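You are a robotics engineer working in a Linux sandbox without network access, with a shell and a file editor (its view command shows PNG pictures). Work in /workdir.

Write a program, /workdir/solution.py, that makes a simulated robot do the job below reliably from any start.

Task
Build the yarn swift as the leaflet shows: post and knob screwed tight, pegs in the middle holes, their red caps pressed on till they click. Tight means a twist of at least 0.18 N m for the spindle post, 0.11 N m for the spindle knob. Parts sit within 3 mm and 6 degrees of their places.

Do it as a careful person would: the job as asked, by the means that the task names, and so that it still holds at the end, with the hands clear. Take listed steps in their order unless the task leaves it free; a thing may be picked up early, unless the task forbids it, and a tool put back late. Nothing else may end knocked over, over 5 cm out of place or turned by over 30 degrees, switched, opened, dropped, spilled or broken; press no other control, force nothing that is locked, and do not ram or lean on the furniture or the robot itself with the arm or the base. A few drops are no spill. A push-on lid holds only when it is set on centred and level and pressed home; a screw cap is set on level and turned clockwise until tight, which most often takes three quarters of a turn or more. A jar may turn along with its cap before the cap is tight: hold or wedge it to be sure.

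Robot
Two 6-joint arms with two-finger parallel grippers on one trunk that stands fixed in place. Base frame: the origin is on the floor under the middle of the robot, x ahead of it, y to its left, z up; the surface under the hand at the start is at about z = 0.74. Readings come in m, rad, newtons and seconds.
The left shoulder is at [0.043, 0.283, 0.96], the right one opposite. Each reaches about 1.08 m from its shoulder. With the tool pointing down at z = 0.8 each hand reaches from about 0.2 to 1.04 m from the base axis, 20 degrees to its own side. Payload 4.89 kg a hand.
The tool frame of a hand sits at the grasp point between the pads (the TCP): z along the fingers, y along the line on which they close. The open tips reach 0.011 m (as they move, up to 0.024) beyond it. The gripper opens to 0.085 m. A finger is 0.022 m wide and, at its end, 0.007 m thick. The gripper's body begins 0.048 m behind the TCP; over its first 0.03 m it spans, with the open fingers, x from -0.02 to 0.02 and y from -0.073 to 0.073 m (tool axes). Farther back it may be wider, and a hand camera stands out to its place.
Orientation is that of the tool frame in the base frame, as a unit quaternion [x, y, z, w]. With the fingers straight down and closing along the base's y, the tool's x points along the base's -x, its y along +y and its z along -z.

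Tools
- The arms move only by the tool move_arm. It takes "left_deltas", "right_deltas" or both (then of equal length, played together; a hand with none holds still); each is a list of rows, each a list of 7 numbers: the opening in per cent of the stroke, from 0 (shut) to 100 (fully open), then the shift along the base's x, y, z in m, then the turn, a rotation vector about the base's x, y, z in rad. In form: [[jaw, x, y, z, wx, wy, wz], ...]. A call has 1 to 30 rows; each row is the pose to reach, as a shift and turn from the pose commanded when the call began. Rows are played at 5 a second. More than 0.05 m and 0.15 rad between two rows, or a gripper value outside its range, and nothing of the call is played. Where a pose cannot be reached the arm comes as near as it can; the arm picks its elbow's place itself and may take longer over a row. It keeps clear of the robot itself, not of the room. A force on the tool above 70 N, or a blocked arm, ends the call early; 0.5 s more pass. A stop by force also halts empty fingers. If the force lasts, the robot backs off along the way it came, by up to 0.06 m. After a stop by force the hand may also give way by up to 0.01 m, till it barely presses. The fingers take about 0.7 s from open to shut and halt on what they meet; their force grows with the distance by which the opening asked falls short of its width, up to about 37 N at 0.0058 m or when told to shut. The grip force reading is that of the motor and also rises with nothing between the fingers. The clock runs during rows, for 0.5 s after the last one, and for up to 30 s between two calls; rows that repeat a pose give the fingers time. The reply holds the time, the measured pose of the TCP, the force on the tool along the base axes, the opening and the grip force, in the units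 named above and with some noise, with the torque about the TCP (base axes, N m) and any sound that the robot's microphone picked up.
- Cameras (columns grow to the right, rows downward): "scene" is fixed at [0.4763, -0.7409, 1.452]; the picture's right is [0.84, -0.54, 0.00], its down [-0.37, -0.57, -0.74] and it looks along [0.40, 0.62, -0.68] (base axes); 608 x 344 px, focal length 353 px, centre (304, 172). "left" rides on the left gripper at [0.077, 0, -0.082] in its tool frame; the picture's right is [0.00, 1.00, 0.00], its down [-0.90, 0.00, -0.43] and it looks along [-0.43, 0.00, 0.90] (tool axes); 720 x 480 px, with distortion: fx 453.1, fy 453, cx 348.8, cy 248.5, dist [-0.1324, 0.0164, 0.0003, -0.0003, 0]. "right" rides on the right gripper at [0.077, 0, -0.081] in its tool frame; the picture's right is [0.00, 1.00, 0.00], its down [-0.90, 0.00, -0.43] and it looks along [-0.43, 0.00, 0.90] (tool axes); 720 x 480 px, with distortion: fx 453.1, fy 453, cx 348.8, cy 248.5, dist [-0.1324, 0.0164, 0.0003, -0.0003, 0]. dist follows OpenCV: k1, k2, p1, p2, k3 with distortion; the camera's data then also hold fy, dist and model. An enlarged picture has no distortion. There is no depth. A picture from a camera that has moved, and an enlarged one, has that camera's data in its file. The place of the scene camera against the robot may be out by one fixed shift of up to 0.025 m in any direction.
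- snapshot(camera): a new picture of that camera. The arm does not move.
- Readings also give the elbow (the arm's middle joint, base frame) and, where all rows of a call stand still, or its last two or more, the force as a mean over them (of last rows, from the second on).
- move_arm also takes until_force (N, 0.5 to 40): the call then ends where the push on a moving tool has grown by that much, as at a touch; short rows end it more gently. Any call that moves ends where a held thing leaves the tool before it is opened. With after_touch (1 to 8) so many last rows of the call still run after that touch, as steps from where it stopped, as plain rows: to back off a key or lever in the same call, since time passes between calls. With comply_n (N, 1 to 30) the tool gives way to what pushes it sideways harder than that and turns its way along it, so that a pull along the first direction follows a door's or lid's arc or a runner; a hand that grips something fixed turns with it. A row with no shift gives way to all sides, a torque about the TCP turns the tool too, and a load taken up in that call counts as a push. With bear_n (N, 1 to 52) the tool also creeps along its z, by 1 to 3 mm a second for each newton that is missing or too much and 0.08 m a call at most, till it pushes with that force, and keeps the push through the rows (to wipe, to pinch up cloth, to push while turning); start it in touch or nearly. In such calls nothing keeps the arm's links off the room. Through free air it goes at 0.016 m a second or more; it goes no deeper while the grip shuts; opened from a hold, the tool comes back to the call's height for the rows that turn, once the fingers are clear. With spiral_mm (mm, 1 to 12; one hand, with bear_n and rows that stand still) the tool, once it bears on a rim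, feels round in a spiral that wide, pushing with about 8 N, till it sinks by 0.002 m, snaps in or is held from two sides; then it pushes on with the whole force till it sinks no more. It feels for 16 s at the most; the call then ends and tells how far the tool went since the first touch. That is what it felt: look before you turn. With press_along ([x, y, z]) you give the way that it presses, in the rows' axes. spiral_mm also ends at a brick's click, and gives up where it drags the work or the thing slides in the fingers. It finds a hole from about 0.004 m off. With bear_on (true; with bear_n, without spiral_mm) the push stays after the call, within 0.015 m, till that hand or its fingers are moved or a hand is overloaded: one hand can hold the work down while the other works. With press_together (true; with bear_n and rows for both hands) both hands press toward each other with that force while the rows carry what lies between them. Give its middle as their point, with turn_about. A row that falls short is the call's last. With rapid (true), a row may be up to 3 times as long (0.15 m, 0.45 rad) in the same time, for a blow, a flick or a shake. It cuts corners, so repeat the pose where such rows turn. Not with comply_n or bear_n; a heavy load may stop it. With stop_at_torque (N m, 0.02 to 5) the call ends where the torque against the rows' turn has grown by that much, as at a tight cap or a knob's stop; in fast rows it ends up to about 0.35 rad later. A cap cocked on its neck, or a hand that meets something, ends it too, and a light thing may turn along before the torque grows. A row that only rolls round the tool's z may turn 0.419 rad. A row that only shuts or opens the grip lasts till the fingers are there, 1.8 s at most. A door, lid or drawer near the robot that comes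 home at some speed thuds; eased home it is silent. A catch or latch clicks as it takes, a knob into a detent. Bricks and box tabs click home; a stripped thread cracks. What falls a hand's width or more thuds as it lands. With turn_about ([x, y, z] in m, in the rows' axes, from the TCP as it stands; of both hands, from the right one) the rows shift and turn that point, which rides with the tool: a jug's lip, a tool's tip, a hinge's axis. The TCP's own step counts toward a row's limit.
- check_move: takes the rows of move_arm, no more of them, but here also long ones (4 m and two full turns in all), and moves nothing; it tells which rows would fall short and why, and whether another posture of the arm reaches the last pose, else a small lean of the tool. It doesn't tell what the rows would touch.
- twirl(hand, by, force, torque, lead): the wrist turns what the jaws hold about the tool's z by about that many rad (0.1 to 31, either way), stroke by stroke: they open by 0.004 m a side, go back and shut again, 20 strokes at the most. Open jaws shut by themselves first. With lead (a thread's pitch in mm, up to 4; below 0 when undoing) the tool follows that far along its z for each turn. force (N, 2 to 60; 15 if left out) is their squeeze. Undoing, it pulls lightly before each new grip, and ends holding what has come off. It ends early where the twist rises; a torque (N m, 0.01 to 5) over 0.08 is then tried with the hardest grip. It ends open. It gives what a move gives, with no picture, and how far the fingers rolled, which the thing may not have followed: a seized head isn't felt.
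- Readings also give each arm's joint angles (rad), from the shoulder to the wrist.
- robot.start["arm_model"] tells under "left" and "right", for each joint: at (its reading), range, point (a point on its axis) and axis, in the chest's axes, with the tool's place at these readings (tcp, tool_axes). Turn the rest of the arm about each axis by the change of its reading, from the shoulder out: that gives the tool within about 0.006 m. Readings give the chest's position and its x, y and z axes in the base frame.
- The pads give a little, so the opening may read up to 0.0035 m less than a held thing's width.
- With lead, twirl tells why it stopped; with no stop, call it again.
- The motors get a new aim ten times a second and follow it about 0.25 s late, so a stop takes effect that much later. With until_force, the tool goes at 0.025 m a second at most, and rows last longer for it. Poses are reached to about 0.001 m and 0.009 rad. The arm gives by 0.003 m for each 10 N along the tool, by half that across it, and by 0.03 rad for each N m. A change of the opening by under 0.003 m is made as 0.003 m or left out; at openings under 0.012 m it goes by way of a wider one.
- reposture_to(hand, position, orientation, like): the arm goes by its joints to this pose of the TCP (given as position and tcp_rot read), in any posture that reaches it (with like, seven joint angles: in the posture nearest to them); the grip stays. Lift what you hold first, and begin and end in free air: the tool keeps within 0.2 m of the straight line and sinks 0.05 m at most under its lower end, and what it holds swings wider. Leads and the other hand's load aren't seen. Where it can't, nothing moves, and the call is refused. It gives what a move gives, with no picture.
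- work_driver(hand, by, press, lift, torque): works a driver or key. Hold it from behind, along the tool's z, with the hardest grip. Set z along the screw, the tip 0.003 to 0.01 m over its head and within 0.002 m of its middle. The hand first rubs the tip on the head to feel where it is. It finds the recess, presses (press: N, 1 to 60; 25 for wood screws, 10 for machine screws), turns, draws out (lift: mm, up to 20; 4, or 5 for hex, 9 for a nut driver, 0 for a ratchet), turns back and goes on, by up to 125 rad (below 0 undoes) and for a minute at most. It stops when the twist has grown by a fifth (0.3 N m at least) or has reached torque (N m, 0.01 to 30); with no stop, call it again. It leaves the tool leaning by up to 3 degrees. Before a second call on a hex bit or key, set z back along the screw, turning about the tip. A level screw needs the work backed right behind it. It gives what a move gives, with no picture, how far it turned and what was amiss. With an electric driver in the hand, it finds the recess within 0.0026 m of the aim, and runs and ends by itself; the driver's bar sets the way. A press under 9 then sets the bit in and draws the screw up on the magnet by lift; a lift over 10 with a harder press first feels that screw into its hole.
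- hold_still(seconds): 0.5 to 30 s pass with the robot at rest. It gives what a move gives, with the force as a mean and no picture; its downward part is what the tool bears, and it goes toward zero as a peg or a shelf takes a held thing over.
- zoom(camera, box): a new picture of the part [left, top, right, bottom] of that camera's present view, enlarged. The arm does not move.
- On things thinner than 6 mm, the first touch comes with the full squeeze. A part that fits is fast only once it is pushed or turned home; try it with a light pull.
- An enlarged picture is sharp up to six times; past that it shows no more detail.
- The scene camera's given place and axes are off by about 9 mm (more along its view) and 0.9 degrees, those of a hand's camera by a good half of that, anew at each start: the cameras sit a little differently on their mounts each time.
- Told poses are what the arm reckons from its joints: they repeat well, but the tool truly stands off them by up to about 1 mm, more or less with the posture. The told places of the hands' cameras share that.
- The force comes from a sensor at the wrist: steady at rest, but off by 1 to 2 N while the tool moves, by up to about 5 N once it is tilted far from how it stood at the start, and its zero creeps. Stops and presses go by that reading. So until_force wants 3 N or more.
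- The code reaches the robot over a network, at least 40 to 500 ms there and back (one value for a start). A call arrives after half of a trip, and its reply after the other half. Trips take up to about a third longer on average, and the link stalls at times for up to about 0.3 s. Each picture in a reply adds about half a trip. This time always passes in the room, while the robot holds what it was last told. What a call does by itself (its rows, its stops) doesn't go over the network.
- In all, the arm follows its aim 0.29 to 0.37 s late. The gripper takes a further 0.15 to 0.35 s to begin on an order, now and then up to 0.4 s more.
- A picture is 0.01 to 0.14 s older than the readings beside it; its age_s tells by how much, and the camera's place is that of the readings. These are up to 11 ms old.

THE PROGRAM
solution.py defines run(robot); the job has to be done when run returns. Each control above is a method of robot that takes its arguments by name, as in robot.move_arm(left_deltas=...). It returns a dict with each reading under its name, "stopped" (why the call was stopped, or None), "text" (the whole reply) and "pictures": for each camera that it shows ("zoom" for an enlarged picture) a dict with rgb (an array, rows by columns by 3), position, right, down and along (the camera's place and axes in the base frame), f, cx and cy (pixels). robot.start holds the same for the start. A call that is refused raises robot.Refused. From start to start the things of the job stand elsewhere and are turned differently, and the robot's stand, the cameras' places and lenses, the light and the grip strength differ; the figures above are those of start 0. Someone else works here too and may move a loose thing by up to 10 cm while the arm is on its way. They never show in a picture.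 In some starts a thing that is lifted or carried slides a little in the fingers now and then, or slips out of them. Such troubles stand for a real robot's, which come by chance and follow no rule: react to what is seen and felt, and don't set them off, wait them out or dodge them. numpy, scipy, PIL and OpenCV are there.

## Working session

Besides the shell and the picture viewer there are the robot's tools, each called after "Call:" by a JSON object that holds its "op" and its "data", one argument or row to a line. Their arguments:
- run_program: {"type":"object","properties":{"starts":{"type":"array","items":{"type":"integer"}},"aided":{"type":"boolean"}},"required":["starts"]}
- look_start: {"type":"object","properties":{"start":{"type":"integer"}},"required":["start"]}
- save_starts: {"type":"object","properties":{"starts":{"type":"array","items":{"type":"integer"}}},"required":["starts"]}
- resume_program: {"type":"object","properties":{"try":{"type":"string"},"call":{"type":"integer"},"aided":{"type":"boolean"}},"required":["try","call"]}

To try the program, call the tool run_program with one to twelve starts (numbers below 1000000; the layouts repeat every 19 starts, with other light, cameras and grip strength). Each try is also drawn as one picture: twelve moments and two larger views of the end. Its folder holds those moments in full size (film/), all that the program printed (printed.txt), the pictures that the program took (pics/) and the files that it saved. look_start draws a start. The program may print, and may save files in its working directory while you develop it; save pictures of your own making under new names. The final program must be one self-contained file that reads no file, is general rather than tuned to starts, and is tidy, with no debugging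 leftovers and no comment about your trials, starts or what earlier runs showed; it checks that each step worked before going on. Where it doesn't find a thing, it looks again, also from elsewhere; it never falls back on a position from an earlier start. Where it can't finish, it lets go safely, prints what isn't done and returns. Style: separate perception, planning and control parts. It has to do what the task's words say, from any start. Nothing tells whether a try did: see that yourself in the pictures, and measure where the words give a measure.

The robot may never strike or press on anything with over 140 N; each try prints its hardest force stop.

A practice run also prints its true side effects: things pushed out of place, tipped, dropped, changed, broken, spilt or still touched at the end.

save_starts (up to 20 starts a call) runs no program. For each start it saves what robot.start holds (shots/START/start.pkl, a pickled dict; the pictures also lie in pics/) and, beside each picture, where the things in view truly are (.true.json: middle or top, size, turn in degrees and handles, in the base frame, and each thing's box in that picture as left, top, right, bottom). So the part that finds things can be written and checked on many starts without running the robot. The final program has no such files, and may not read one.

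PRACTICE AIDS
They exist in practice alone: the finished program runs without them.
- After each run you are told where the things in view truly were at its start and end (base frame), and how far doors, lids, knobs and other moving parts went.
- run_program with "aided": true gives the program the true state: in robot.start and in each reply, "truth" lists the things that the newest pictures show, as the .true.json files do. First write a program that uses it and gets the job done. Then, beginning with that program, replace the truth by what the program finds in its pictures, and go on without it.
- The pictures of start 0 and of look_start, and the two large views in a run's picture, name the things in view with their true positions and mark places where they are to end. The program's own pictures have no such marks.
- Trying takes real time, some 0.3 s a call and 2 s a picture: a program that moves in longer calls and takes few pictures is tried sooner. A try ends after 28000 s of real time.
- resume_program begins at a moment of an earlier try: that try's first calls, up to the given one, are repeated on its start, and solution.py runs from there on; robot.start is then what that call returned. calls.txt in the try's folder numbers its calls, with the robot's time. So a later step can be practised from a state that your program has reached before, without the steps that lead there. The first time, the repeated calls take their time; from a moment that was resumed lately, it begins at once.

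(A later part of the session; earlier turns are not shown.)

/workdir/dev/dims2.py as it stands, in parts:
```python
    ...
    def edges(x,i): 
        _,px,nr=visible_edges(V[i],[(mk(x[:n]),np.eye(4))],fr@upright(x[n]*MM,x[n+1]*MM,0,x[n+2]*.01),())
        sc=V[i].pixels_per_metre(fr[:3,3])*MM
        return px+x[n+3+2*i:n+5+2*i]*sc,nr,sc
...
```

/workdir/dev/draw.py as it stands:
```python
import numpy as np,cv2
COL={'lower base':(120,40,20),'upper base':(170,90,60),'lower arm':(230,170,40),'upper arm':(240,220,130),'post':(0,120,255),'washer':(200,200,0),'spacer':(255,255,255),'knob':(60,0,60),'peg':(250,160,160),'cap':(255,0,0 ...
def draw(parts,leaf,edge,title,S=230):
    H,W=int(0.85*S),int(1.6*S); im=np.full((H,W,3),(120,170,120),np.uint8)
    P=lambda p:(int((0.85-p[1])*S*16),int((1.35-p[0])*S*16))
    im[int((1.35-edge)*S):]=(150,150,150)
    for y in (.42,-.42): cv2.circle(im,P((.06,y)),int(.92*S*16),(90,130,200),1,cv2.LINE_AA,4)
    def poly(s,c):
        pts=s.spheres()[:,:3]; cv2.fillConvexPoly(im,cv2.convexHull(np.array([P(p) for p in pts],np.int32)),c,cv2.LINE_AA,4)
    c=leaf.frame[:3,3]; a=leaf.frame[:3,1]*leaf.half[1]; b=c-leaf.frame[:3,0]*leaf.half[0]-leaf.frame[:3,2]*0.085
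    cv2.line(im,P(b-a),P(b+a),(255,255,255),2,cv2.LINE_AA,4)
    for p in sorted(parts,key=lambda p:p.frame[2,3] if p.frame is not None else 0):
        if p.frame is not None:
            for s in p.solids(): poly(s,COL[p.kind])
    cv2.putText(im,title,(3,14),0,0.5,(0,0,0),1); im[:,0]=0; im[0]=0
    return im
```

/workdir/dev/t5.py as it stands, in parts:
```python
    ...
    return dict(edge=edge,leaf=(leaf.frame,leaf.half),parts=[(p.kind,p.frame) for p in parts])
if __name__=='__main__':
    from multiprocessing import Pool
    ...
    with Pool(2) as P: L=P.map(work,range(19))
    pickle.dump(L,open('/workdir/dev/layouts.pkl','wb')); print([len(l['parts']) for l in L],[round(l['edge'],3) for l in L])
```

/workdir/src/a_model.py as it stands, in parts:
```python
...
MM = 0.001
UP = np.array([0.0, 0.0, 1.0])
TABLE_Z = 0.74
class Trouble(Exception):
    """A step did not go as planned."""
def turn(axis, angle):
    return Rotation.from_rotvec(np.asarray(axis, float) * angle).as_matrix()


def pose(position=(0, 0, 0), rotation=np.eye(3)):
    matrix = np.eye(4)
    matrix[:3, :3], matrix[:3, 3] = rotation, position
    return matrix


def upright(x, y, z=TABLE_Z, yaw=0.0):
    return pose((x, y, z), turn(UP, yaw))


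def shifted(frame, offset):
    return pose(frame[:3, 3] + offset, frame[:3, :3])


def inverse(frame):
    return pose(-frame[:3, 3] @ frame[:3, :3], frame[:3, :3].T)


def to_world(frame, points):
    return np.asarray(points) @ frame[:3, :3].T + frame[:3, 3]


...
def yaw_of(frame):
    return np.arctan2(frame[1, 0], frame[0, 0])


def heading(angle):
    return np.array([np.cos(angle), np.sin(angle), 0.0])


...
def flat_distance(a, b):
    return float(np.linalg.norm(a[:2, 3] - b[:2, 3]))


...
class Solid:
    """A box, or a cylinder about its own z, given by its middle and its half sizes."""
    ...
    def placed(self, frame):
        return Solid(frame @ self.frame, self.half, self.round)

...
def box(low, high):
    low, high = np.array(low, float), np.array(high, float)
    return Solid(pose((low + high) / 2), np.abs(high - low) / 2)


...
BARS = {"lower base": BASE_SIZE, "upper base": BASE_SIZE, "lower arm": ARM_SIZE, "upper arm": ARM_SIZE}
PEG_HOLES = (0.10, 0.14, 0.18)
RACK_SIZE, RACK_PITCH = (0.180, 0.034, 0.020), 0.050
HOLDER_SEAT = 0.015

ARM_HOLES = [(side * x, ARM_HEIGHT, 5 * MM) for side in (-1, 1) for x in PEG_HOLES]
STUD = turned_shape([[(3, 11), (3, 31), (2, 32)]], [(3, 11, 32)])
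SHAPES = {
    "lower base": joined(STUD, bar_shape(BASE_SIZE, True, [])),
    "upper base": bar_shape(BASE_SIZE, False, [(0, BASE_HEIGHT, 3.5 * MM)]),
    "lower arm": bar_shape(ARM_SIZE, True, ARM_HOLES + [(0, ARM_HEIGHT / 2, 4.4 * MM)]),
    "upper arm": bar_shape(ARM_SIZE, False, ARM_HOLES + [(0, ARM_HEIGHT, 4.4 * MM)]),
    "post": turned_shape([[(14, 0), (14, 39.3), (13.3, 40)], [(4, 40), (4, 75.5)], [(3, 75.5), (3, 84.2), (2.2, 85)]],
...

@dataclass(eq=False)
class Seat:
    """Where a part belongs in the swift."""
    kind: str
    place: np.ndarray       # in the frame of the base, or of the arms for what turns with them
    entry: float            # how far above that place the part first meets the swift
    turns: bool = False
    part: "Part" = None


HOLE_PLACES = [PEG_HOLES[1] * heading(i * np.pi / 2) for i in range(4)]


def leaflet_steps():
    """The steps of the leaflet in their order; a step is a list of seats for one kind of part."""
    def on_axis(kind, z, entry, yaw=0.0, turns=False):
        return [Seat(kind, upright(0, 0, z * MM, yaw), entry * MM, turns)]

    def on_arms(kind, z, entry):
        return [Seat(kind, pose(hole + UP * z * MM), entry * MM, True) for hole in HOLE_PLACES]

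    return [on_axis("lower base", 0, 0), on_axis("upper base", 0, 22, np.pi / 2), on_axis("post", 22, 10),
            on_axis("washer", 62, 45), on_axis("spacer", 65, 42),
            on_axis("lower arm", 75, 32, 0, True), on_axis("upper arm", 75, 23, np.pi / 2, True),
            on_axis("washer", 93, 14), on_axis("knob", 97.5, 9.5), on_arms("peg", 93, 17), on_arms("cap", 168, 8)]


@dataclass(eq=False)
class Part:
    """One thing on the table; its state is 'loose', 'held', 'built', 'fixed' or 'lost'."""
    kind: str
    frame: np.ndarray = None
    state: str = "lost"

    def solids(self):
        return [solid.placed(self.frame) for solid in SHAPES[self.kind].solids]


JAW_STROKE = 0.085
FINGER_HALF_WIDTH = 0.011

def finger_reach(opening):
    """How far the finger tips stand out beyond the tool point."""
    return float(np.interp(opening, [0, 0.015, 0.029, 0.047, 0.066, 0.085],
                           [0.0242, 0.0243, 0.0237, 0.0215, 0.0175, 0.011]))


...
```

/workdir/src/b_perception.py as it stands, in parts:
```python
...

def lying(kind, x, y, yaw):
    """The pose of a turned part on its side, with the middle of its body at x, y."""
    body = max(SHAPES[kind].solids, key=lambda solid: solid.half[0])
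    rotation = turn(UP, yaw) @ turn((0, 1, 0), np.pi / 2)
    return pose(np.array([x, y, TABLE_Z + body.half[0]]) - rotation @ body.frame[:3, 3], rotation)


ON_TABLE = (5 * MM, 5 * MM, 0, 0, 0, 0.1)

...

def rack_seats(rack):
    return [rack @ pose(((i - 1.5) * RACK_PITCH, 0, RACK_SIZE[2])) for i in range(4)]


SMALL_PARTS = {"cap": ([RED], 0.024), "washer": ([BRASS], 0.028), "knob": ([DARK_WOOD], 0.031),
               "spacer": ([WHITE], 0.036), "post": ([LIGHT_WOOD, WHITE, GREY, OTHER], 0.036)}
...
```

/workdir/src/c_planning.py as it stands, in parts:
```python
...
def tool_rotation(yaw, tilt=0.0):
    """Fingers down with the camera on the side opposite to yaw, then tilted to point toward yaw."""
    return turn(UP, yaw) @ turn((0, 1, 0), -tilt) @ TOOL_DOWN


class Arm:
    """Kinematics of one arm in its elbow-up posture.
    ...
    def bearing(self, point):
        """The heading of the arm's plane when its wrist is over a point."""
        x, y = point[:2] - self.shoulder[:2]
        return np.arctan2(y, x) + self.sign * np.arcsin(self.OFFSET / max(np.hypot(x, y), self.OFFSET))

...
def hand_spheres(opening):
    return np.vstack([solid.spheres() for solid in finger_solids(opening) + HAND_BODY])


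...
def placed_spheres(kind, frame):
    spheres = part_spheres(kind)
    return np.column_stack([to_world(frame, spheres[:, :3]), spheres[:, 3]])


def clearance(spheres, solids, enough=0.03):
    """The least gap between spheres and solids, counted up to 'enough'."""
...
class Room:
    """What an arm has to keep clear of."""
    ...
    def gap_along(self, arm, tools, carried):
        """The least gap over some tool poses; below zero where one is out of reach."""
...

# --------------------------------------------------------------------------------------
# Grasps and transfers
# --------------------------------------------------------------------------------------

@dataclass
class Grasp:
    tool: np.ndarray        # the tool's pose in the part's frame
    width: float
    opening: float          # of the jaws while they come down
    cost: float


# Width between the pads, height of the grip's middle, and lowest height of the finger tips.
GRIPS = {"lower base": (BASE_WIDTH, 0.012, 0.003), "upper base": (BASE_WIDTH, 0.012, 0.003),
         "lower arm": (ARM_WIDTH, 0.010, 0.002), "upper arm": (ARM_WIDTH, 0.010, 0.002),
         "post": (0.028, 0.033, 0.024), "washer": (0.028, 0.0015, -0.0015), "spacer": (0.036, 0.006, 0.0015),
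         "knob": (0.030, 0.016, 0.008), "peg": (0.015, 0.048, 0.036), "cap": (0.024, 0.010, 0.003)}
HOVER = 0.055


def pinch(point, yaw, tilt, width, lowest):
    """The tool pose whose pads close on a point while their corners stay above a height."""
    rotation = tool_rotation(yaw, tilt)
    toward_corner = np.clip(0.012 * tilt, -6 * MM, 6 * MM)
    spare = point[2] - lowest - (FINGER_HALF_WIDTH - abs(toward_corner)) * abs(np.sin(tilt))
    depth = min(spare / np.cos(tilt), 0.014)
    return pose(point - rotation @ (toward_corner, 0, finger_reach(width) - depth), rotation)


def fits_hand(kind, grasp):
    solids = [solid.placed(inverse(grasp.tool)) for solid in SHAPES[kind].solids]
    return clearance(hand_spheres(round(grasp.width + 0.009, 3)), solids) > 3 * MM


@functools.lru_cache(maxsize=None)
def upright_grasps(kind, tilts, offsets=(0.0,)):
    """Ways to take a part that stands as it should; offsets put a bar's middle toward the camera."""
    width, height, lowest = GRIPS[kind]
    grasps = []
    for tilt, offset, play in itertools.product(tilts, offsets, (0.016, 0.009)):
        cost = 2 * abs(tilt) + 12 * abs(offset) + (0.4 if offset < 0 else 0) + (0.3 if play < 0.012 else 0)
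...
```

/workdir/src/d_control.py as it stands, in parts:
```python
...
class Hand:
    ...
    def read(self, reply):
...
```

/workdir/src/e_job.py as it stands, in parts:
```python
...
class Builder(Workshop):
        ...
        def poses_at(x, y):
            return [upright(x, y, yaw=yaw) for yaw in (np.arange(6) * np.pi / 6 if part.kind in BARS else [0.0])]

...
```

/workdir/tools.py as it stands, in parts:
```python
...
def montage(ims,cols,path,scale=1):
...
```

View /tmp/a.png

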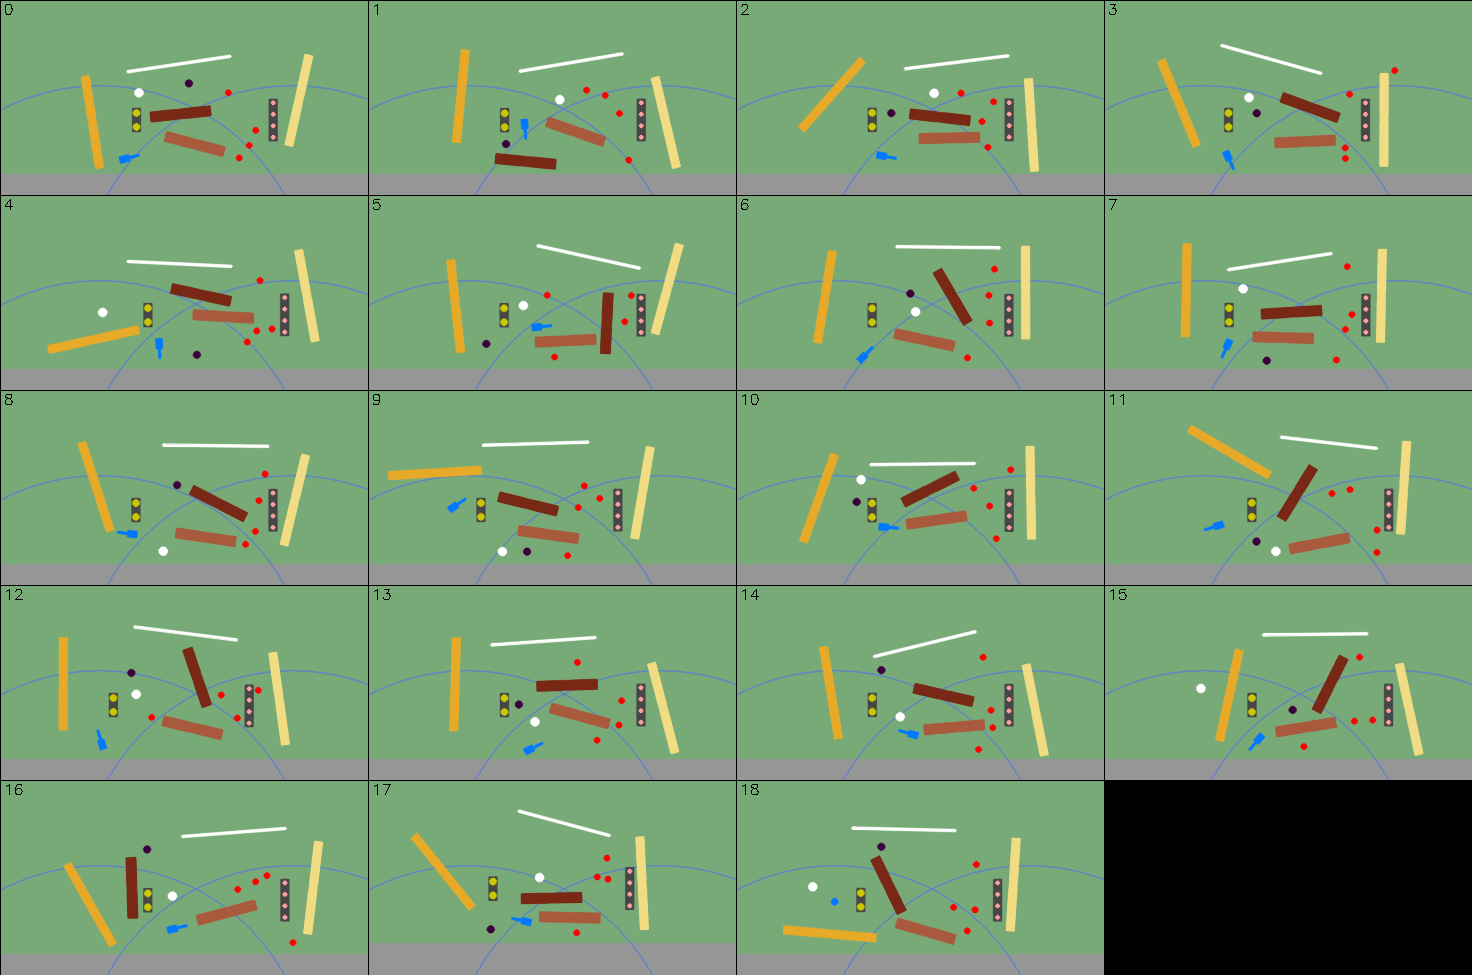

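```bash
cd /workdir && cp -r src src_v1 && python3 - <<'EOF'
s=open('src/a_model.py').read()
a=s.index("@dataclass(eq=False)\nclass Seat:"); b=s.index("JAW_STROKE = 0.085")
new='''@dataclass(eq=False)
class Part:
    """One thing on the table; its state is 'loose', 'held', 'built', 'fixed' or 'lost'."""
    kind: str
    frame: np.ndarray = None
    state: str = "lost"

    def solids(self):
        return [solid.placed(self.frame) for solid in SHAPES[self.kind].solids]

    def settle(self, frame, state="loose"):
        self.frame, self.state = frame, "lost" if frame is None else state


@dataclass(eq=False)
class Seat:
    """Where a part belongs in the swift."""
    kind: str
    place: np.ndarray       # in the frame of the base, or of the arms for what turns with them
    entry: float            # how far above that place the part first meets the swift
    turns: bool = False
    part: Part = None


HOLE_PLACES = [PEG_HOLES[1] * heading(i * np.pi / 2) for i in range(4)]


def leaflet_steps():
    """The steps of the leaflet in their order; a step is a list of seats for one kind of part."""
    def on_axis(kind, z, entry, yaw=0.0, turns=False):
        return [Seat(kind, upright(0, 0, z * MM, yaw), entry * MM, turns)]

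    def on_arms(kind, z, entry):
        return [Seat(kind, pose(hole + UP * z * MM), entry * MM, True) for hole in HOLE_PLACES]

    return [on_axis("lower base", 0, 0), on_axis("upper base", 0, 22, np.pi / 2), on_axis("post", 22, 10),
            on_axis("washer", 62, 45), on_axis("spacer", 65, 42),
            on_axis("lower arm", 75, 32, 0, True), on_axis("upper arm", 75, 23, np.pi / 2, True),
            on_axis("washer", 93, 14), on_axis("knob", 97.5, 9.5), on_arms("peg", 93, 17), on_arms("cap", 168, 8)]


def rack_seats(rack):
    return [rack @ pose(((i - 1.5) * RACK_PITCH, 0, RACK_SIZE[2])) for i in range(4)]


def lying(kind, x, y, yaw):
    """The pose of a turned part on its side, with the middle of its body at x, y."""
    body = max(SHAPES[kind].solids, key=lambda solid: solid.half[0])
    rotation = turn(UP, yaw) @ turn((0, 1, 0), np.pi / 2)
    return pose(np.array([x, y, TABLE_Z + body.half[0]]) - rotation @ body.frame[:3, 3], rotation)


class Scene:
    """What is known of the table and of the swift so far."""

    def __init__(self):
        self.steps = leaflet_steps()
        self.seats = [seat for step in self.steps for seat in step]
        self.parts = [Part(kind) for kind in [seat.kind for seat in self.seats] + ["rack", "holder"]]
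        self.leaflet, self.table_edge = None, 0.5
        self.base = self.rotor = None       # the frames of the swift's foot and of its arms

    def all_of(self, kind):
        return [part for part in self.parts if part.kind == kind]

    def one(self, kind):
        return self.all_of(kind)[0]

    def in_state(self, state):
        return [part for part in self.parts if part.state == state]

    def solids(self, without=()):
        solids = [] if self.leaflet is None else [self.leaflet]
        for part in self.parts:
            if part.state not in ("lost", "held") and part not in without:
                solids += part.solids()
        return solids

    def open_seats(self):
        """The free seats of the first step that is not done."""
        steps = ([seat for seat in step if seat.part is None] for step in self.steps)
        return next((seats for seats in steps if seats), [])

    def built(self, turns):
        return [seat for seat in self.seats if seat.part is not None and seat.turns == turns]

    def place_of(self, seat):
        return (self.rotor if seat.turns else self.base) @ seat.place

    def move_swift(self, base, rotor):
        self.base, self.rotor = base, rotor
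        for seat in self.built(False) + self.built(True):
            seat.part.frame = self.place_of(seat)

    def fill(self, seat, part):
        seat.part = part
        part.settle(self.place_of(seat), "built")


'''
s=s[:a]+new+s[b:]
open('src/a_model.py','w').write(s)

s=open('src/b_perception.py').read()
a=s.index("def lying(kind"); b=s.index("ON_TABLE = ")
s=s[:a]+s[b:]
a=s.index("def rack_seats"); b=s.index("SMALL_PARTS = ")
s=s[:a]+s[b:]
open('src/b_perception.py','w').write(s)

s=open('src/c_planning.py').read()
a=s.index("# --------------------------------------------------------------------------------------\n# Grasps and transfers")
s=s[:a]+'''# --------------------------------------------------------------------------------------
# Grasps
# --------------------------------------------------------------------------------------

@dataclass
class Grasp:
    tool: np.ndarray        # the tool's pose in the frame of the held part
    width: float
    opening: float          # of the jaws while they come down
    cost: float
    tip: np.ndarray = field(default_factory=pose)       # how the part tips as leaning fingers shut on it

    def at(self, frame):
        """The tool's pose to take a part that rests at a frame."""
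        return frame @ self.tip @ self.tool


# Width between the pads, height of the grip's middle, and lowest height of the finger tips.
GRIPS = {"lower base": (BASE_WIDTH, 0.012, 0.003), "upper base": (BASE_WIDTH, 0.012, 0.003),
         "lower arm": (ARM_WIDTH, 0.010, 0.002), "upper arm": (ARM_WIDTH, 0.010, 0.002),
         "post": (0.028, 0.033, 0.024), "washer": (0.028, 0.0015, -0.0015), "spacer": (0.036, 0.006, 0.0015),
         "knob": (0.030, 0.016, 0.008), "peg": (0.015, 0.048, 0.036), "cap": (0.024, 0.010, 0.003)}
TILTS = (0.0, 0.15, -0.15, 0.3, -0.3)
WIDE_TILTS = TILTS + (0.45, -0.45, 0.6, -0.6, 0.72)
STEEP_TILTS = (0.6, 0.7, 0.8, 0.9, 1.0)
LEANS = (0.0, 0.1, -0.1, 0.2, -0.2)
BAR_OFFSETS = (0.038, -0.038, 0.055, -0.055)
RELEASE_PLAY = 9 * MM


def pinch(point, yaw, tilt, width, lowest):
    """The tool pose whose pads close on a point while their corners stay above a height."""
    rotation = tool_rotation(yaw, tilt)
    toward_corner = np.clip(0.012 * tilt, -6 * MM, 6 * MM)
    spare = point[2] - lowest - (FINGER_HALF_WIDTH - abs(toward_corner)) * abs(np.sin(tilt))
    depth = min(spare / np.cos(tilt), 0.014)
    return pose(point - rotation @ (toward_corner, 0, finger_reach(width) - depth), rotation)


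def fits_hand(kind, grasp):
    solids = [solid.placed(inverse(grasp.tool)) for solid in SHAPES[kind].solids]
    return clearance(hand_spheres(round(grasp.width + RELEASE_PLAY, 3)), solids) > 3 * MM


def twins(kind, frame):
    """Poses in which a part looks the same as in the given one."""
    count = 2 if kind in BARS else 24
    return [frame @ upright(0, 0, 0, yaw) for yaw in np.arange(count) * 2 * np.pi / count]


@functools.lru_cache(maxsize=None)
def upright_grasps(kind, tilts, offsets=(0.0,), leans=(0.0,), floor=-1.0):
    """Ways to take a part that stands as it should, with the finger tips above a floor.

    An offset puts a bar's middle toward the camera; a lean tips the bar over one of its long edges.
    """
    width, height, lowest = GRIPS[kind]
    grasps = []
    for tilt, offset, lean, play in itertools.product(tilts, offsets, leans, (0.016, RELEASE_PLAY)):
        cost = 2 * abs(tilt) + 12 * abs(offset) + 8 * abs(lean) + 0.4 * (offset < 0) + 0.3 * (play < 0.012)
        tool = pinch(np.array([offset, 0, height + 0.013 * abs(lean)]), 0, tilt, width,
                     max(lowest, floor) + 0.013 * abs(lean))
        edge = pose((0, -np.sign(lean) * width / 2, 0))
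        tip = edge @ pose(rotation=turn((1, 0, 0), lean)) @ inverse(edge)
        if fits_hand(kind, Grasp(tool, width, width + play, cost)):
            grasps += [Grasp(twin @ tool, width, width + play, cost, twin @ tip @ inverse(twin))
                       for twin in twins(kind, np.eye(4))]
    return grasps


def toppled_grasps(part):
    """Ways to take a turned part that does not stand, such that the wrist can turn it further up."""
    width, height, _ = GRIPS[part.kind]
    point = to_world(part.frame, (0, 0, {"post": 0.024}.get(part.kind, height)))
    toward_foot = np.arctan2(-part.frame[1, 2], -part.frame[0, 2])
    yaws = np.arange(12) * np.pi / 6 if part.frame[2, 2] < -0.98 else [toward_foot]
    grasps = []
    for yaw, tilt, flip, play in itertools.product(yaws, STEEP_TILTS, (1, -1), (0.02, RELEASE_PLAY)):
        tool = pinch(point, yaw + (0 if flip > 0 else np.pi), flip * tilt, width, TABLE_Z + 2 * MM)
        grasps.append(Grasp(inverse(part.frame) @ tool, width, width + play, 0.5 * (play < 0.012)))
    return [grasp for grasp in grasps if fits_hand(part.kind, grasp)]


def stands(part):
    return part.frame[2, 2] > 0.95


def table_floor(part):
    """The table's height under an upright part, with a little to spare."""
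    return round(max(TABLE_Z - part.frame[2, 3] + 0.8 * MM, -5 * MM), 4)


def grasps_to_seat(part):
    """Grasps that are exact enough to put a part into the swift with."""
    if not stands(part):
        return toppled_grasps(part) if part.kind == "peg" else []
    if part.kind == "lower base":
        return grasps_to_table(part)
    if part.kind in BARS:
        return upright_grasps(part.kind, TILTS, BAR_OFFSETS)
    return upright_grasps(part.kind, TILTS[:1] if part.kind in TWISTS else TILTS, floor=table_floor(part))


def grasps_to_table(part):
    if not stands(part):
        return toppled_grasps(part)
    if part.kind in BARS:
        return upright_grasps(part.kind, WIDE_TILTS, (0.0,) + BAR_OFFSETS, LEANS)
    return upright_grasps(part.kind, WIDE_TILTS, floor=table_floor(part))


def grasps_to_drag(part):
    end = BARS[part.kind][0] / 2 - 0.015
    return upright_grasps(part.kind, (0.0, 0.3, -0.3, 0.6, -0.6), tuple(end * np.array([0.5, 0.75, 1, -0.5, -0.75, -1])),
                          LEANS + (0.3, -0.3))


# --------------------------------------------------------------------------------------
# Picking and placing
# --------------------------------------------------------------------------------------

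HOVER = 0.055
LEAST_GAP = 2.5 * MM


def posture_cost(arm, tool):
    """How awkward a pose is for an arm; infinite where it is out of reach."""
    posture = arm.posture(tool)
    if posture is None:
        return np.inf
    _, _, elbow, _, lean, roll = np.abs(posture)
    return 0.15 * roll + 0.3 * lean + 1.5 * max(0, 0.75 - elbow) + max(0, roll - 2.6)


def hover_over(arm, tool, height):
    """The pose from which the tool comes down, drawn in a little where the reach asks for that."""
    hover = shifted(tool, UP * height)
    for _ in range(3):
        if arm.posture(hover) is None:
            hover = shifted(hover, -4 * MM * heading(arm.bearing(tool[:3, 3])))
    return hover


def line_between(start, end, step, angle=0.08):
    """Poses on the straight way from one to another, with both ends."""
    change = change_between(start, end)
    count = int(max(np.linalg.norm(change[:3]) / step, np.linalg.norm(change[3:]) / angle)) + 1
    return [changed(start, change * share) for share in np.linspace(0, 1, count + 1)]


def path_cost(arm, room, tools, opening):
    gap = room.gap_along(arm, tools, hand_spheres(round(opening, 3)))
    return 60 * max(0.0, 0.015 - gap) if gap > LEAST_GAP else np.inf


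def descent_cost(arm, room, tool, opening, height):
    return path_cost(arm, room, line_between(tool, hover_over(arm, tool, height), 0.02), opening)


def picks(arms, room, part, grasps):
    """The ways to take a part that are in reach and free, as cost, arm and grasp, the easiest first."""
    options = [(posture_cost(arm, grasp.at(part.frame)) + grasp.cost, arm, grasp) for arm in arms for grasp in grasps]
    for cost, arm, grasp in sorted(options, key=lambda option: option[0]):
        if cost == np.inf:
            return
        cost += descent_cost(arm, room, grasp.at(part.frame), grasp.opening, HOVER)
        if cost < np.inf:
            yield cost, arm, grasp


def best_goal(arm, room, grasp, goals, rise):
    """The cost and pose of the best of the goals for a part in this grasp; goals come with costs of their own."""
    options = [(posture_cost(arm, goal @ grasp.tool) + cost, goal) for goal, cost in goals]
    best = (np.inf, None)
    for cost, goal in sorted(options, key=lambda option: option[0])[:16]:
        if cost >= best[0] - 0.1:
            break
        cost += descent_cost(arm, room, goal @ grasp.tool, grasp.width + RELEASE_PLAY, rise)
        best = min(best, (cost, goal), key=lambda option: option[0])
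    return best


@dataclass
class Move:
    """One part goes to a goal: into a seat, or without one to another place on the table."""
    part: Part
    arm: Arm
    grasp: Grasp
    goal: np.ndarray
    cost: float
    seat: Seat = None
    drag: list = None       # the part's poses on its way, where it is not lifted


def cheapest(moves):
    return min((move for move in moves if move is not None and move.cost < np.inf),
               key=lambda move: move.cost, default=None)


def plan_move(options, room, part, goals, rise, seat=None):
    """The best move that joins one of the ways to take a part with one of the goals, or None."""
    best, since = None, 0
    for cost, arm, grasp in options:
        if best is None or cost < best.cost - 0.2:
            placing, goal = best_goal(arm, room, grasp, goals, rise)
            best = cheapest([best, Move(part, arm, grasp, goal, cost + placing, seat)])
        since += best is not None
        if since > 40:
            break
    return best


# --------------------------------------------------------------------------------------
# Choosing the next move
# --------------------------------------------------------------------------------------

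WALLS = [box((0.2, -1.0, 0.5), (1.6, -0.82, 2.0)), box((1.38, -1.0, 0.5), (1.6, 1.0, 2.0))]


def stretch(arm, point):
    """How far a point lies beyond the arm's easy reach with the fingers down."""
    return max(0.0, np.linalg.norm(point[:2] - arm.shoulder[:2]) - 0.86)


def seat_spheres(seats, site):
    return np.vstack([placed_spheres(seat.kind, site @ seat.place) for seat in seats])


class Planner:
    """Decides from the scene what to move next, with which arm and to where."""

    def __init__(self, scene, arms):
        self.scene, self.arms = scene, arms

    def room(self, without=(), more=()):
        return Room(self.scene.solids(without) + WALLS + list(more), self.scene.table_edge)

    def seat_for(self, part):
        return next(seat for seat in self.scene.seats if seat.kind == part.kind and seat.part is None)

    def built_before(self, seat):
        """The solids of all that has yet to be built before a seat has its turn."""
        earlier = self.scene.seats[:self.scene.seats.index(seat)]
        return [solid for other in earlier if other.part is None
                for solid in Part(other.kind, self.scene.place_of(other)).solids()]

    def choose_site(self):
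        """The pose of the swift: in easy reach, clear of what is fixed, with few parts in the way."""
        scene = self.scene
        bars = [seat for seat in scene.seats if seat.kind in BARS]
        movable = [part for part in scene.in_state("loose") if part.kind not in ("washer", "peg")]
        fixed = scene.solids(movable)
        peg_arm = min(self.arms, key=lambda arm: np.linalg.norm(arm.shoulder - scene.one("rack").frame[:3, 3]))
        best = (np.inf, None)
        for x, y, yaw in itertools.product(np.arange(0.11, 0.2, 0.015) + scene.table_edge, np.arange(-0.12, 0.11, 0.02),
                                           np.radians([30, 45, 60, 120, 135, 150])):
            site = upright(x, y, yaw=yaw)
            foot = seat_spheres(bars[:2], site)
            cost = 12 * sum(stretch(arm, site[:3, 3]) for arm in self.arms)
            cost += 12 * max(stretch(peg_arm, hole) for hole in to_world(site, HOLE_PLACES))
            if cost < best[0] and foot[:, 0].min() > scene.table_edge + 0.01:
                cost += 40 * (0.07 - clearance(seat_spheres(bars, site), fixed, 0.07))
                cost += 0.25 * sum(clearance(foot, part.solids()) < 0.025
                                   for part in movable if part.kind != "lower base")
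                best = min(best, (cost, site), key=lambda option: option[0])
        return best[1]

    def to_seat(self, part, seat, options=None, room=None):
        """The best way to put a part into a seat, or None; options are the ways to take it."""
        room = room or self.room([part])
        options = options or picks(self.arms, room, part, grasps_to_seat(part))
        place = shifted(self.scene.place_of(seat), UP * (4.5 * MM if part.kind == "washer" else 0))
        return plan_move(options, room, part, [(twin, 0.0) for twin in twins(part.kind, place)], seat.entry + 0.02, seat)

    def handy_at(self, part, frame):
        """Tell whether a part could go from this pose into its seat when its turn comes."""
        seat, there = self.seat_for(part), Part(part.kind, frame)
        room = self.room([part], self.built_before(seat))
        if not stands(there):
            return any(picks(self.arms, room, there, grasps_to_table(there)))
        return any(self.to_seat(there, seat, [option], room)
                   for option in itertools.islice(picks(self.arms, room, there, grasps_to_seat(there)), 40))

    def keep_off(self, part):
        """What a part that is put by has to keep away from: the other things and the swift's ground."""
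        site = self.scene.base
        ground = [box((-ARM_LENGTH / 2, -BASE_WIDTH / 2, 0), (ARM_LENGTH / 2, BASE_WIDTH / 2, 0.1))
                  .placed(site @ upright(0, 0, 0, yaw)) for yaw in (0, np.pi / 2)]
        return self.scene.solids([part]) + ground

    def free_spots(self, part, poses_at):
        """Poses to put a part by in, with their costs, the best first; poses_at gives those for an x and y."""
        solids, edge = self.keep_off(part), self.scene.table_edge
        spots = []
        for x, y in itertools.product(np.arange(edge + 0.04, 0.96, 0.03), np.arange(-0.66, 0.7, 0.03)):
            reach = min(stretch(arm, np.array([x, y])) for arm in self.arms)
            for frame in poses_at(x, y) if reach < 0.02 else []:
                spheres = placed_spheres(part.kind, frame)
                margin = spheres[:, 0].min() - edge
                gap = clearance(spheres, solids, 0.06) if margin > 0.015 else 0
                if gap > 0.02:
                    distance = np.linalg.norm((x, y) - part.frame[:2, 3])
                    spots.append((frame, 2 * distance + 30 * reach + 25 * (0.06 - gap) + 8 * max(0, 0.07 - margin)))
        return sorted(spots, key=lambda spot: spot[1])

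    def put_by(self, part, options=None):
        """The best way to lift a part to a handier place, or None; one that is upside down is laid on its side."""
        def standing(x, y):
            return [upright(x, y, yaw=yaw) for yaw in (np.arange(6) * np.pi / 6 if part.kind in BARS else [0.0])]

        def on_its_side(x, y):
            return [lying(part.kind, x, y, yaw) for yaw in np.arange(8) * np.pi / 4]

        room = self.room([part])
        options = options or list(itertools.islice(picks(self.arms, room, part, grasps_to_table(part)), 60))
        if not options:
            return None
        if part.kind == "peg":
            taken = [peg.frame for peg in self.scene.all_of("peg") if peg.state == "loose" and peg is not part]
            spots = [(hole, 0.0) for hole in rack_seats(self.scene.one("rack").frame)
                     if all(flat_distance(hole, other) > 0.02 for other in taken)]
        else:
            spots = self.free_spots(part, on_its_side if part.frame[2, 2] < -0.5 else standing)
        handy = (spot for spot in spots[:150] if self.handy_at(part, spot[0]))
        while some := list(itertools.islice(handy, 6)):
            goals = [(twin, cost) for frame, cost in some for twin in twins(part.kind, frame)]
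            if move := plan_move(options, room, part, goals, HOVER):
                return move
        return None

    def drag(self, part):
        """The shortest way to pull a bar over the table to a handier place, or None."""
        room, solids = self.room([part]), self.keep_off(part)
        options = list(itertools.islice(picks(self.arms, room, part, grasps_to_drag(part)), 12))
        least = min(0.008, clearance(placed_spheres(part.kind, part.frame), room.solids) - MM)
        shifts = itertools.product((0.04, 0.07, 0.11, 0.16, 0.22), (0, 0.25, -0.25, 0.5, -0.5), np.arange(12) * np.pi / 6)
        for length, yaw, direction in sorted(shifts, key=lambda shift: shift[0] + 0.15 * abs(shift[1])) if options else []:
            goal = shifted(part.frame @ upright(0, 0, 0, yaw), length * heading(direction))
            way, spheres = line_between(part.frame, goal, 0.015, 0.06), placed_spheres(part.kind, goal)
            if (spheres[:, 0].min() < self.scene.table_edge - 0.02 or clearance(spheres, solids) < 0.025
                    or any(clearance(placed_spheres(part.kind, frame), room.solids) < least for frame in way)
                    or not self.handy_at(part, goal)):
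                continue
            for cost, arm, grasp in options:
                tools = drag_tools(grasp, way)
                if (path_cost(arm, room, tools, grasp.width)
                        + descent_cost(arm, room, tools[-1], grasp.width + RELEASE_PLAY, HOVER) < np.inf):
                    return Move(part, arm, grasp, goal, cost, drag=way)
        return None

    def shift(self, part):
        return self.put_by(part) or (self.drag(part) if part.kind in BARS and stands(part) else None)

    def free_up(self, part):
        """A move that makes a part handier: of the part itself, or else of a neighbour that hems it in."""
        if move := self.shift(part):
            return move
        spheres = placed_spheres(part.kind, part.frame)
        gaps = [(clearance(spheres, other.solids(), 0.1), other) for other in self.scene.in_state("loose")
                if other is not part and other.kind not in ("peg", "washer")]
        for gap, other in sorted(gaps, key=lambda pair: pair[0]):
            if gap < 0.1 and (move := self.shift(other)):
                return move
        raise Trouble(f"there is no way to take the {part.kind}")

    def in_the_way(self, seat):
        """The loose parts that have to be moved before a seat is filled."""
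        loose = [part for part in self.scene.in_state("loose") if part.kind != seat.kind]
        if seat.kind in ("lower base", "upper base"):
            foot = seat_spheres([other for other in self.scene.seats[:2] if other.part is None], self.scene.base)
            return [part for part in loose if clearance(foot, part.solids()) < 0.02]
        if seat.kind == "lower arm":
            return [part for part in loose if part.kind not in BARS and not any(
                picks(self.arms, self.room([part], self.built_before(self.seat_for(part))), part, grasps_to_table(part)))]
        return []

    def next_move(self):
        """The move that takes the job on."""
        seats = self.scene.open_seats()
        for part in self.in_the_way(seats[0]):
            return self.free_up(part)
        parts = [part for part in self.scene.all_of(seats[0].kind) if part.state == "loose"]
        if not parts:
            raise Trouble(f"a {seats[0].kind} is missing")
        move = cheapest(self.to_seat(part, seat) for part in parts for seat in seats)
        return move or self.free_up(parts[0])


def drag_tools(grasp, way):
    """The tool's poses that take a bar along a way over the table; a lean is given up bit by bit."""
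    tip = change_between(np.eye(4), grasp.tip)
    return [frame @ changed(np.eye(4), tip * share) @ grasp.tool for frame, share in zip(way, np.linspace(1, 0, len(way)))]
'''
open('src/c_planning.py','w').write(s)

s=open('src/a_model.py').read()
s=s.replace('''def to_world(frame, points):''','''def change_between(start, end):
    """The shift and the rotation vector that take one pose to another."""
    return np.concatenate([end[:3, 3] - start[:3, 3], Rotation.from_matrix(end[:3, :3] @ start[:3, :3].T).as_rotvec()])


def changed(frame, change):
    return pose(frame[:3, 3] + change[:3], Rotation.from_rotvec(change[3:]).as_matrix() @ frame[:3, :3])


def to_world(frame, points):''',1)
s=s.replace('''HOLDER_SEAT = 0.015
''','''HOLDER_SEAT = 0.015
TWISTS = {"post": 0.18, "knob": 0.11}       # in N m: what counts as tight
''')
open('src/a_model.py','w').write(s)
EOF
cat > dev/plan.py <<'EOF'
# planning-only dry run over the detected layouts (optionally shaken): python3 dev/plan.py [seed] [layouts...]
import sys,glob,pickle,time; sys.path[:0]=['/workdir','/workdir/dev']
for _f in sorted(glob.glob('/workdir/src/[a-c]_*.py')): exec(compile(open(_f).read(),_f,'exec'))
from draw import draw
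from tools import montage
L=pickle.load(open('/workdir/dev/layouts.pkl','rb'))
def scene_of(i,seed=0):
    l=L[i]; s=Scene(); s.table_edge=l['edge']; s.leaflet=Solid(*l['leaf'])
    for k,f in l['parts']:
        next(p for p in s.all_of(k) if p.state=='lost').settle(f.copy(),'fixed' if k in('rack','holder') else 'loose')
    rng=np.random.default_rng(seed*100+i)
    if seed:
        for p in s.parts:
            if p.kind in('rack','holder','peg','washer'): continue
            for _ in range(30):
                f=shifted(pose(p.frame[:3,3],turn(UP,rng.normal()*0.25)@p.frame[:3,:3]),heading(rng.uniform(0,6.3))*rng.uniform(0,0.07))
                sp=placed_spheres(p.kind,f)
                if clearance(sp,s.solids([p]))>0.012 and sp[:,0].min()>s.table_edge+0.01 and min(np.hypot(f[0,3]-.06,abs(f[1,3])-.42),9)<1.03: p.frame=f; break
    return s
def work(a):
    i,seed=a; s=scene_of(i,seed); P=Planner(s,[Arm('left'),Arm('right')]); t=time.time(); out=[]; worst=0
    s.base=s.rotor=P.choose_site(); ok=True
    for n in range(45):
        if not s.open_seats(): break
        t1=time.time()
        try: m=P.next_move()
        except Trouble as e: out.append('!!'+str(e)); ok=False; break
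        worst=max(worst,time.time()-t1)
        if m.seat: 
            s.fill(m.seat,m.part)
            if m.cost>3: out.append(f'({m.part.kind} {m.cost:.1f})')
        else:
            m.part.frame=m.goal; lean=np.linalg.norm(change_between(np.eye(4),m.grasp.tip)[3:])
            if m.part.kind!='post' or m.cost>4: out.append(('DRAG ' if m.drag else '')+m.part.kind+(f' lean{lean:.1f}' if lean>.01 else '')+f' {m.cost:.1f}')
    else: out.append('!!LOOP'); ok=False
    print(i,s.base[:2,3].round(2),round(np.degrees(yaw_of(s.base))),f'{time.time()-t:.0f}s/{worst:.0f}',', '.join(out),flush=True)
    return ok,draw(s.parts,s.leaflet,s.table_edge,f'{i} {seed}')
if __name__=='__main__':
    from multiprocessing import Pool
    seed=int(sys.argv[1]) if len(sys.argv)>1 else 0; ids=[int(x) for x in sys.argv[2:]] or range(19)
    with Pool(2) as Q: r=Q.map(work,[(i,seed) for i in ids],1)
    bad=[im for ok,im in r if not ok]
    if bad: montage(bad,min(3,len(bad)),'/tmp/a.png')
EOF
export OMP_NUM_THREADS=1 OPENBLAS_NUM_THREADS=1; time timeout 570 python3 dev/plan.py
```

```text
0 [ 0.72 -0.1 ] 45 38s/10 upper base 1.3, cap 0.3, knob 1.8
1 [ 0.73 -0.12] 60 39s/9 upper base 1.2, cap 0.4
3 [ 0.72 -0.04] 45 29s/7 upper base 1.2
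2 [ 0.73 -0.08] 60 36s/10 upper base 1.2
4 [ 0.72 -0.12] 45 42s/12 upper base 1.8, knob 0.2
5 [ 0.73 -0.12] 60 35s/9 upper base 1.2
7 [ 0.73 -0.08] 60 36s/9 upper base 1.3, cap 0.5, cap 1.9
6 [ 0.73 -0.12] 60 46s/11 upper base 1.0, knob 0.7, cap 2.1
8 [ 0.72 -0.1 ] 45 46s/13 upper base 0.9, knob 0.9
9 [ 0.73 -0.04] 60 43s/8 upper base 1.2, cap 0.6, cap 0.5, cap 0.7, lower arm lean0.1 1.9
10 [ 0.73 -0.12] 60 36s/9 upper base 1.0
11 [ 0.72 -0.12] 45 40s/11 upper base 1.3, DRAG lower arm lean0.2 4.9
12 [ 0.73 -0.02] 60 40s/10 upper base 1.2, cap 0.7, knob 0.6
13 [ 0.73 -0.12] 60 41s/9 upper base 1.1, cap 0.5, cap 2.2
14 [ 0.73 -0.12] 60 34s/8 upper base 1.2, cap 0.5, knob 1.0, cap 2.0
15 [ 0.73 -0.12] 60 37s/8 upper base 1.3, cap 0.2, knob 0.4, cap 1.8
16 [ 0.72 -0.12] 45 37s/10 upper base 1.3, knob 1.8
17 [ 0.78 -0.04] 60 47s/9 upper base 1.1, cap 1.2, upper arm lean0.2 3.1, cap 2.3
18 [ 0.73 -0.08] 60 36s/9 upper base 1.2, cap 0.4, cap 0.6, knob 2.0
real	6m15.745s
user	12m14.089s
sys	0m0.240s
```

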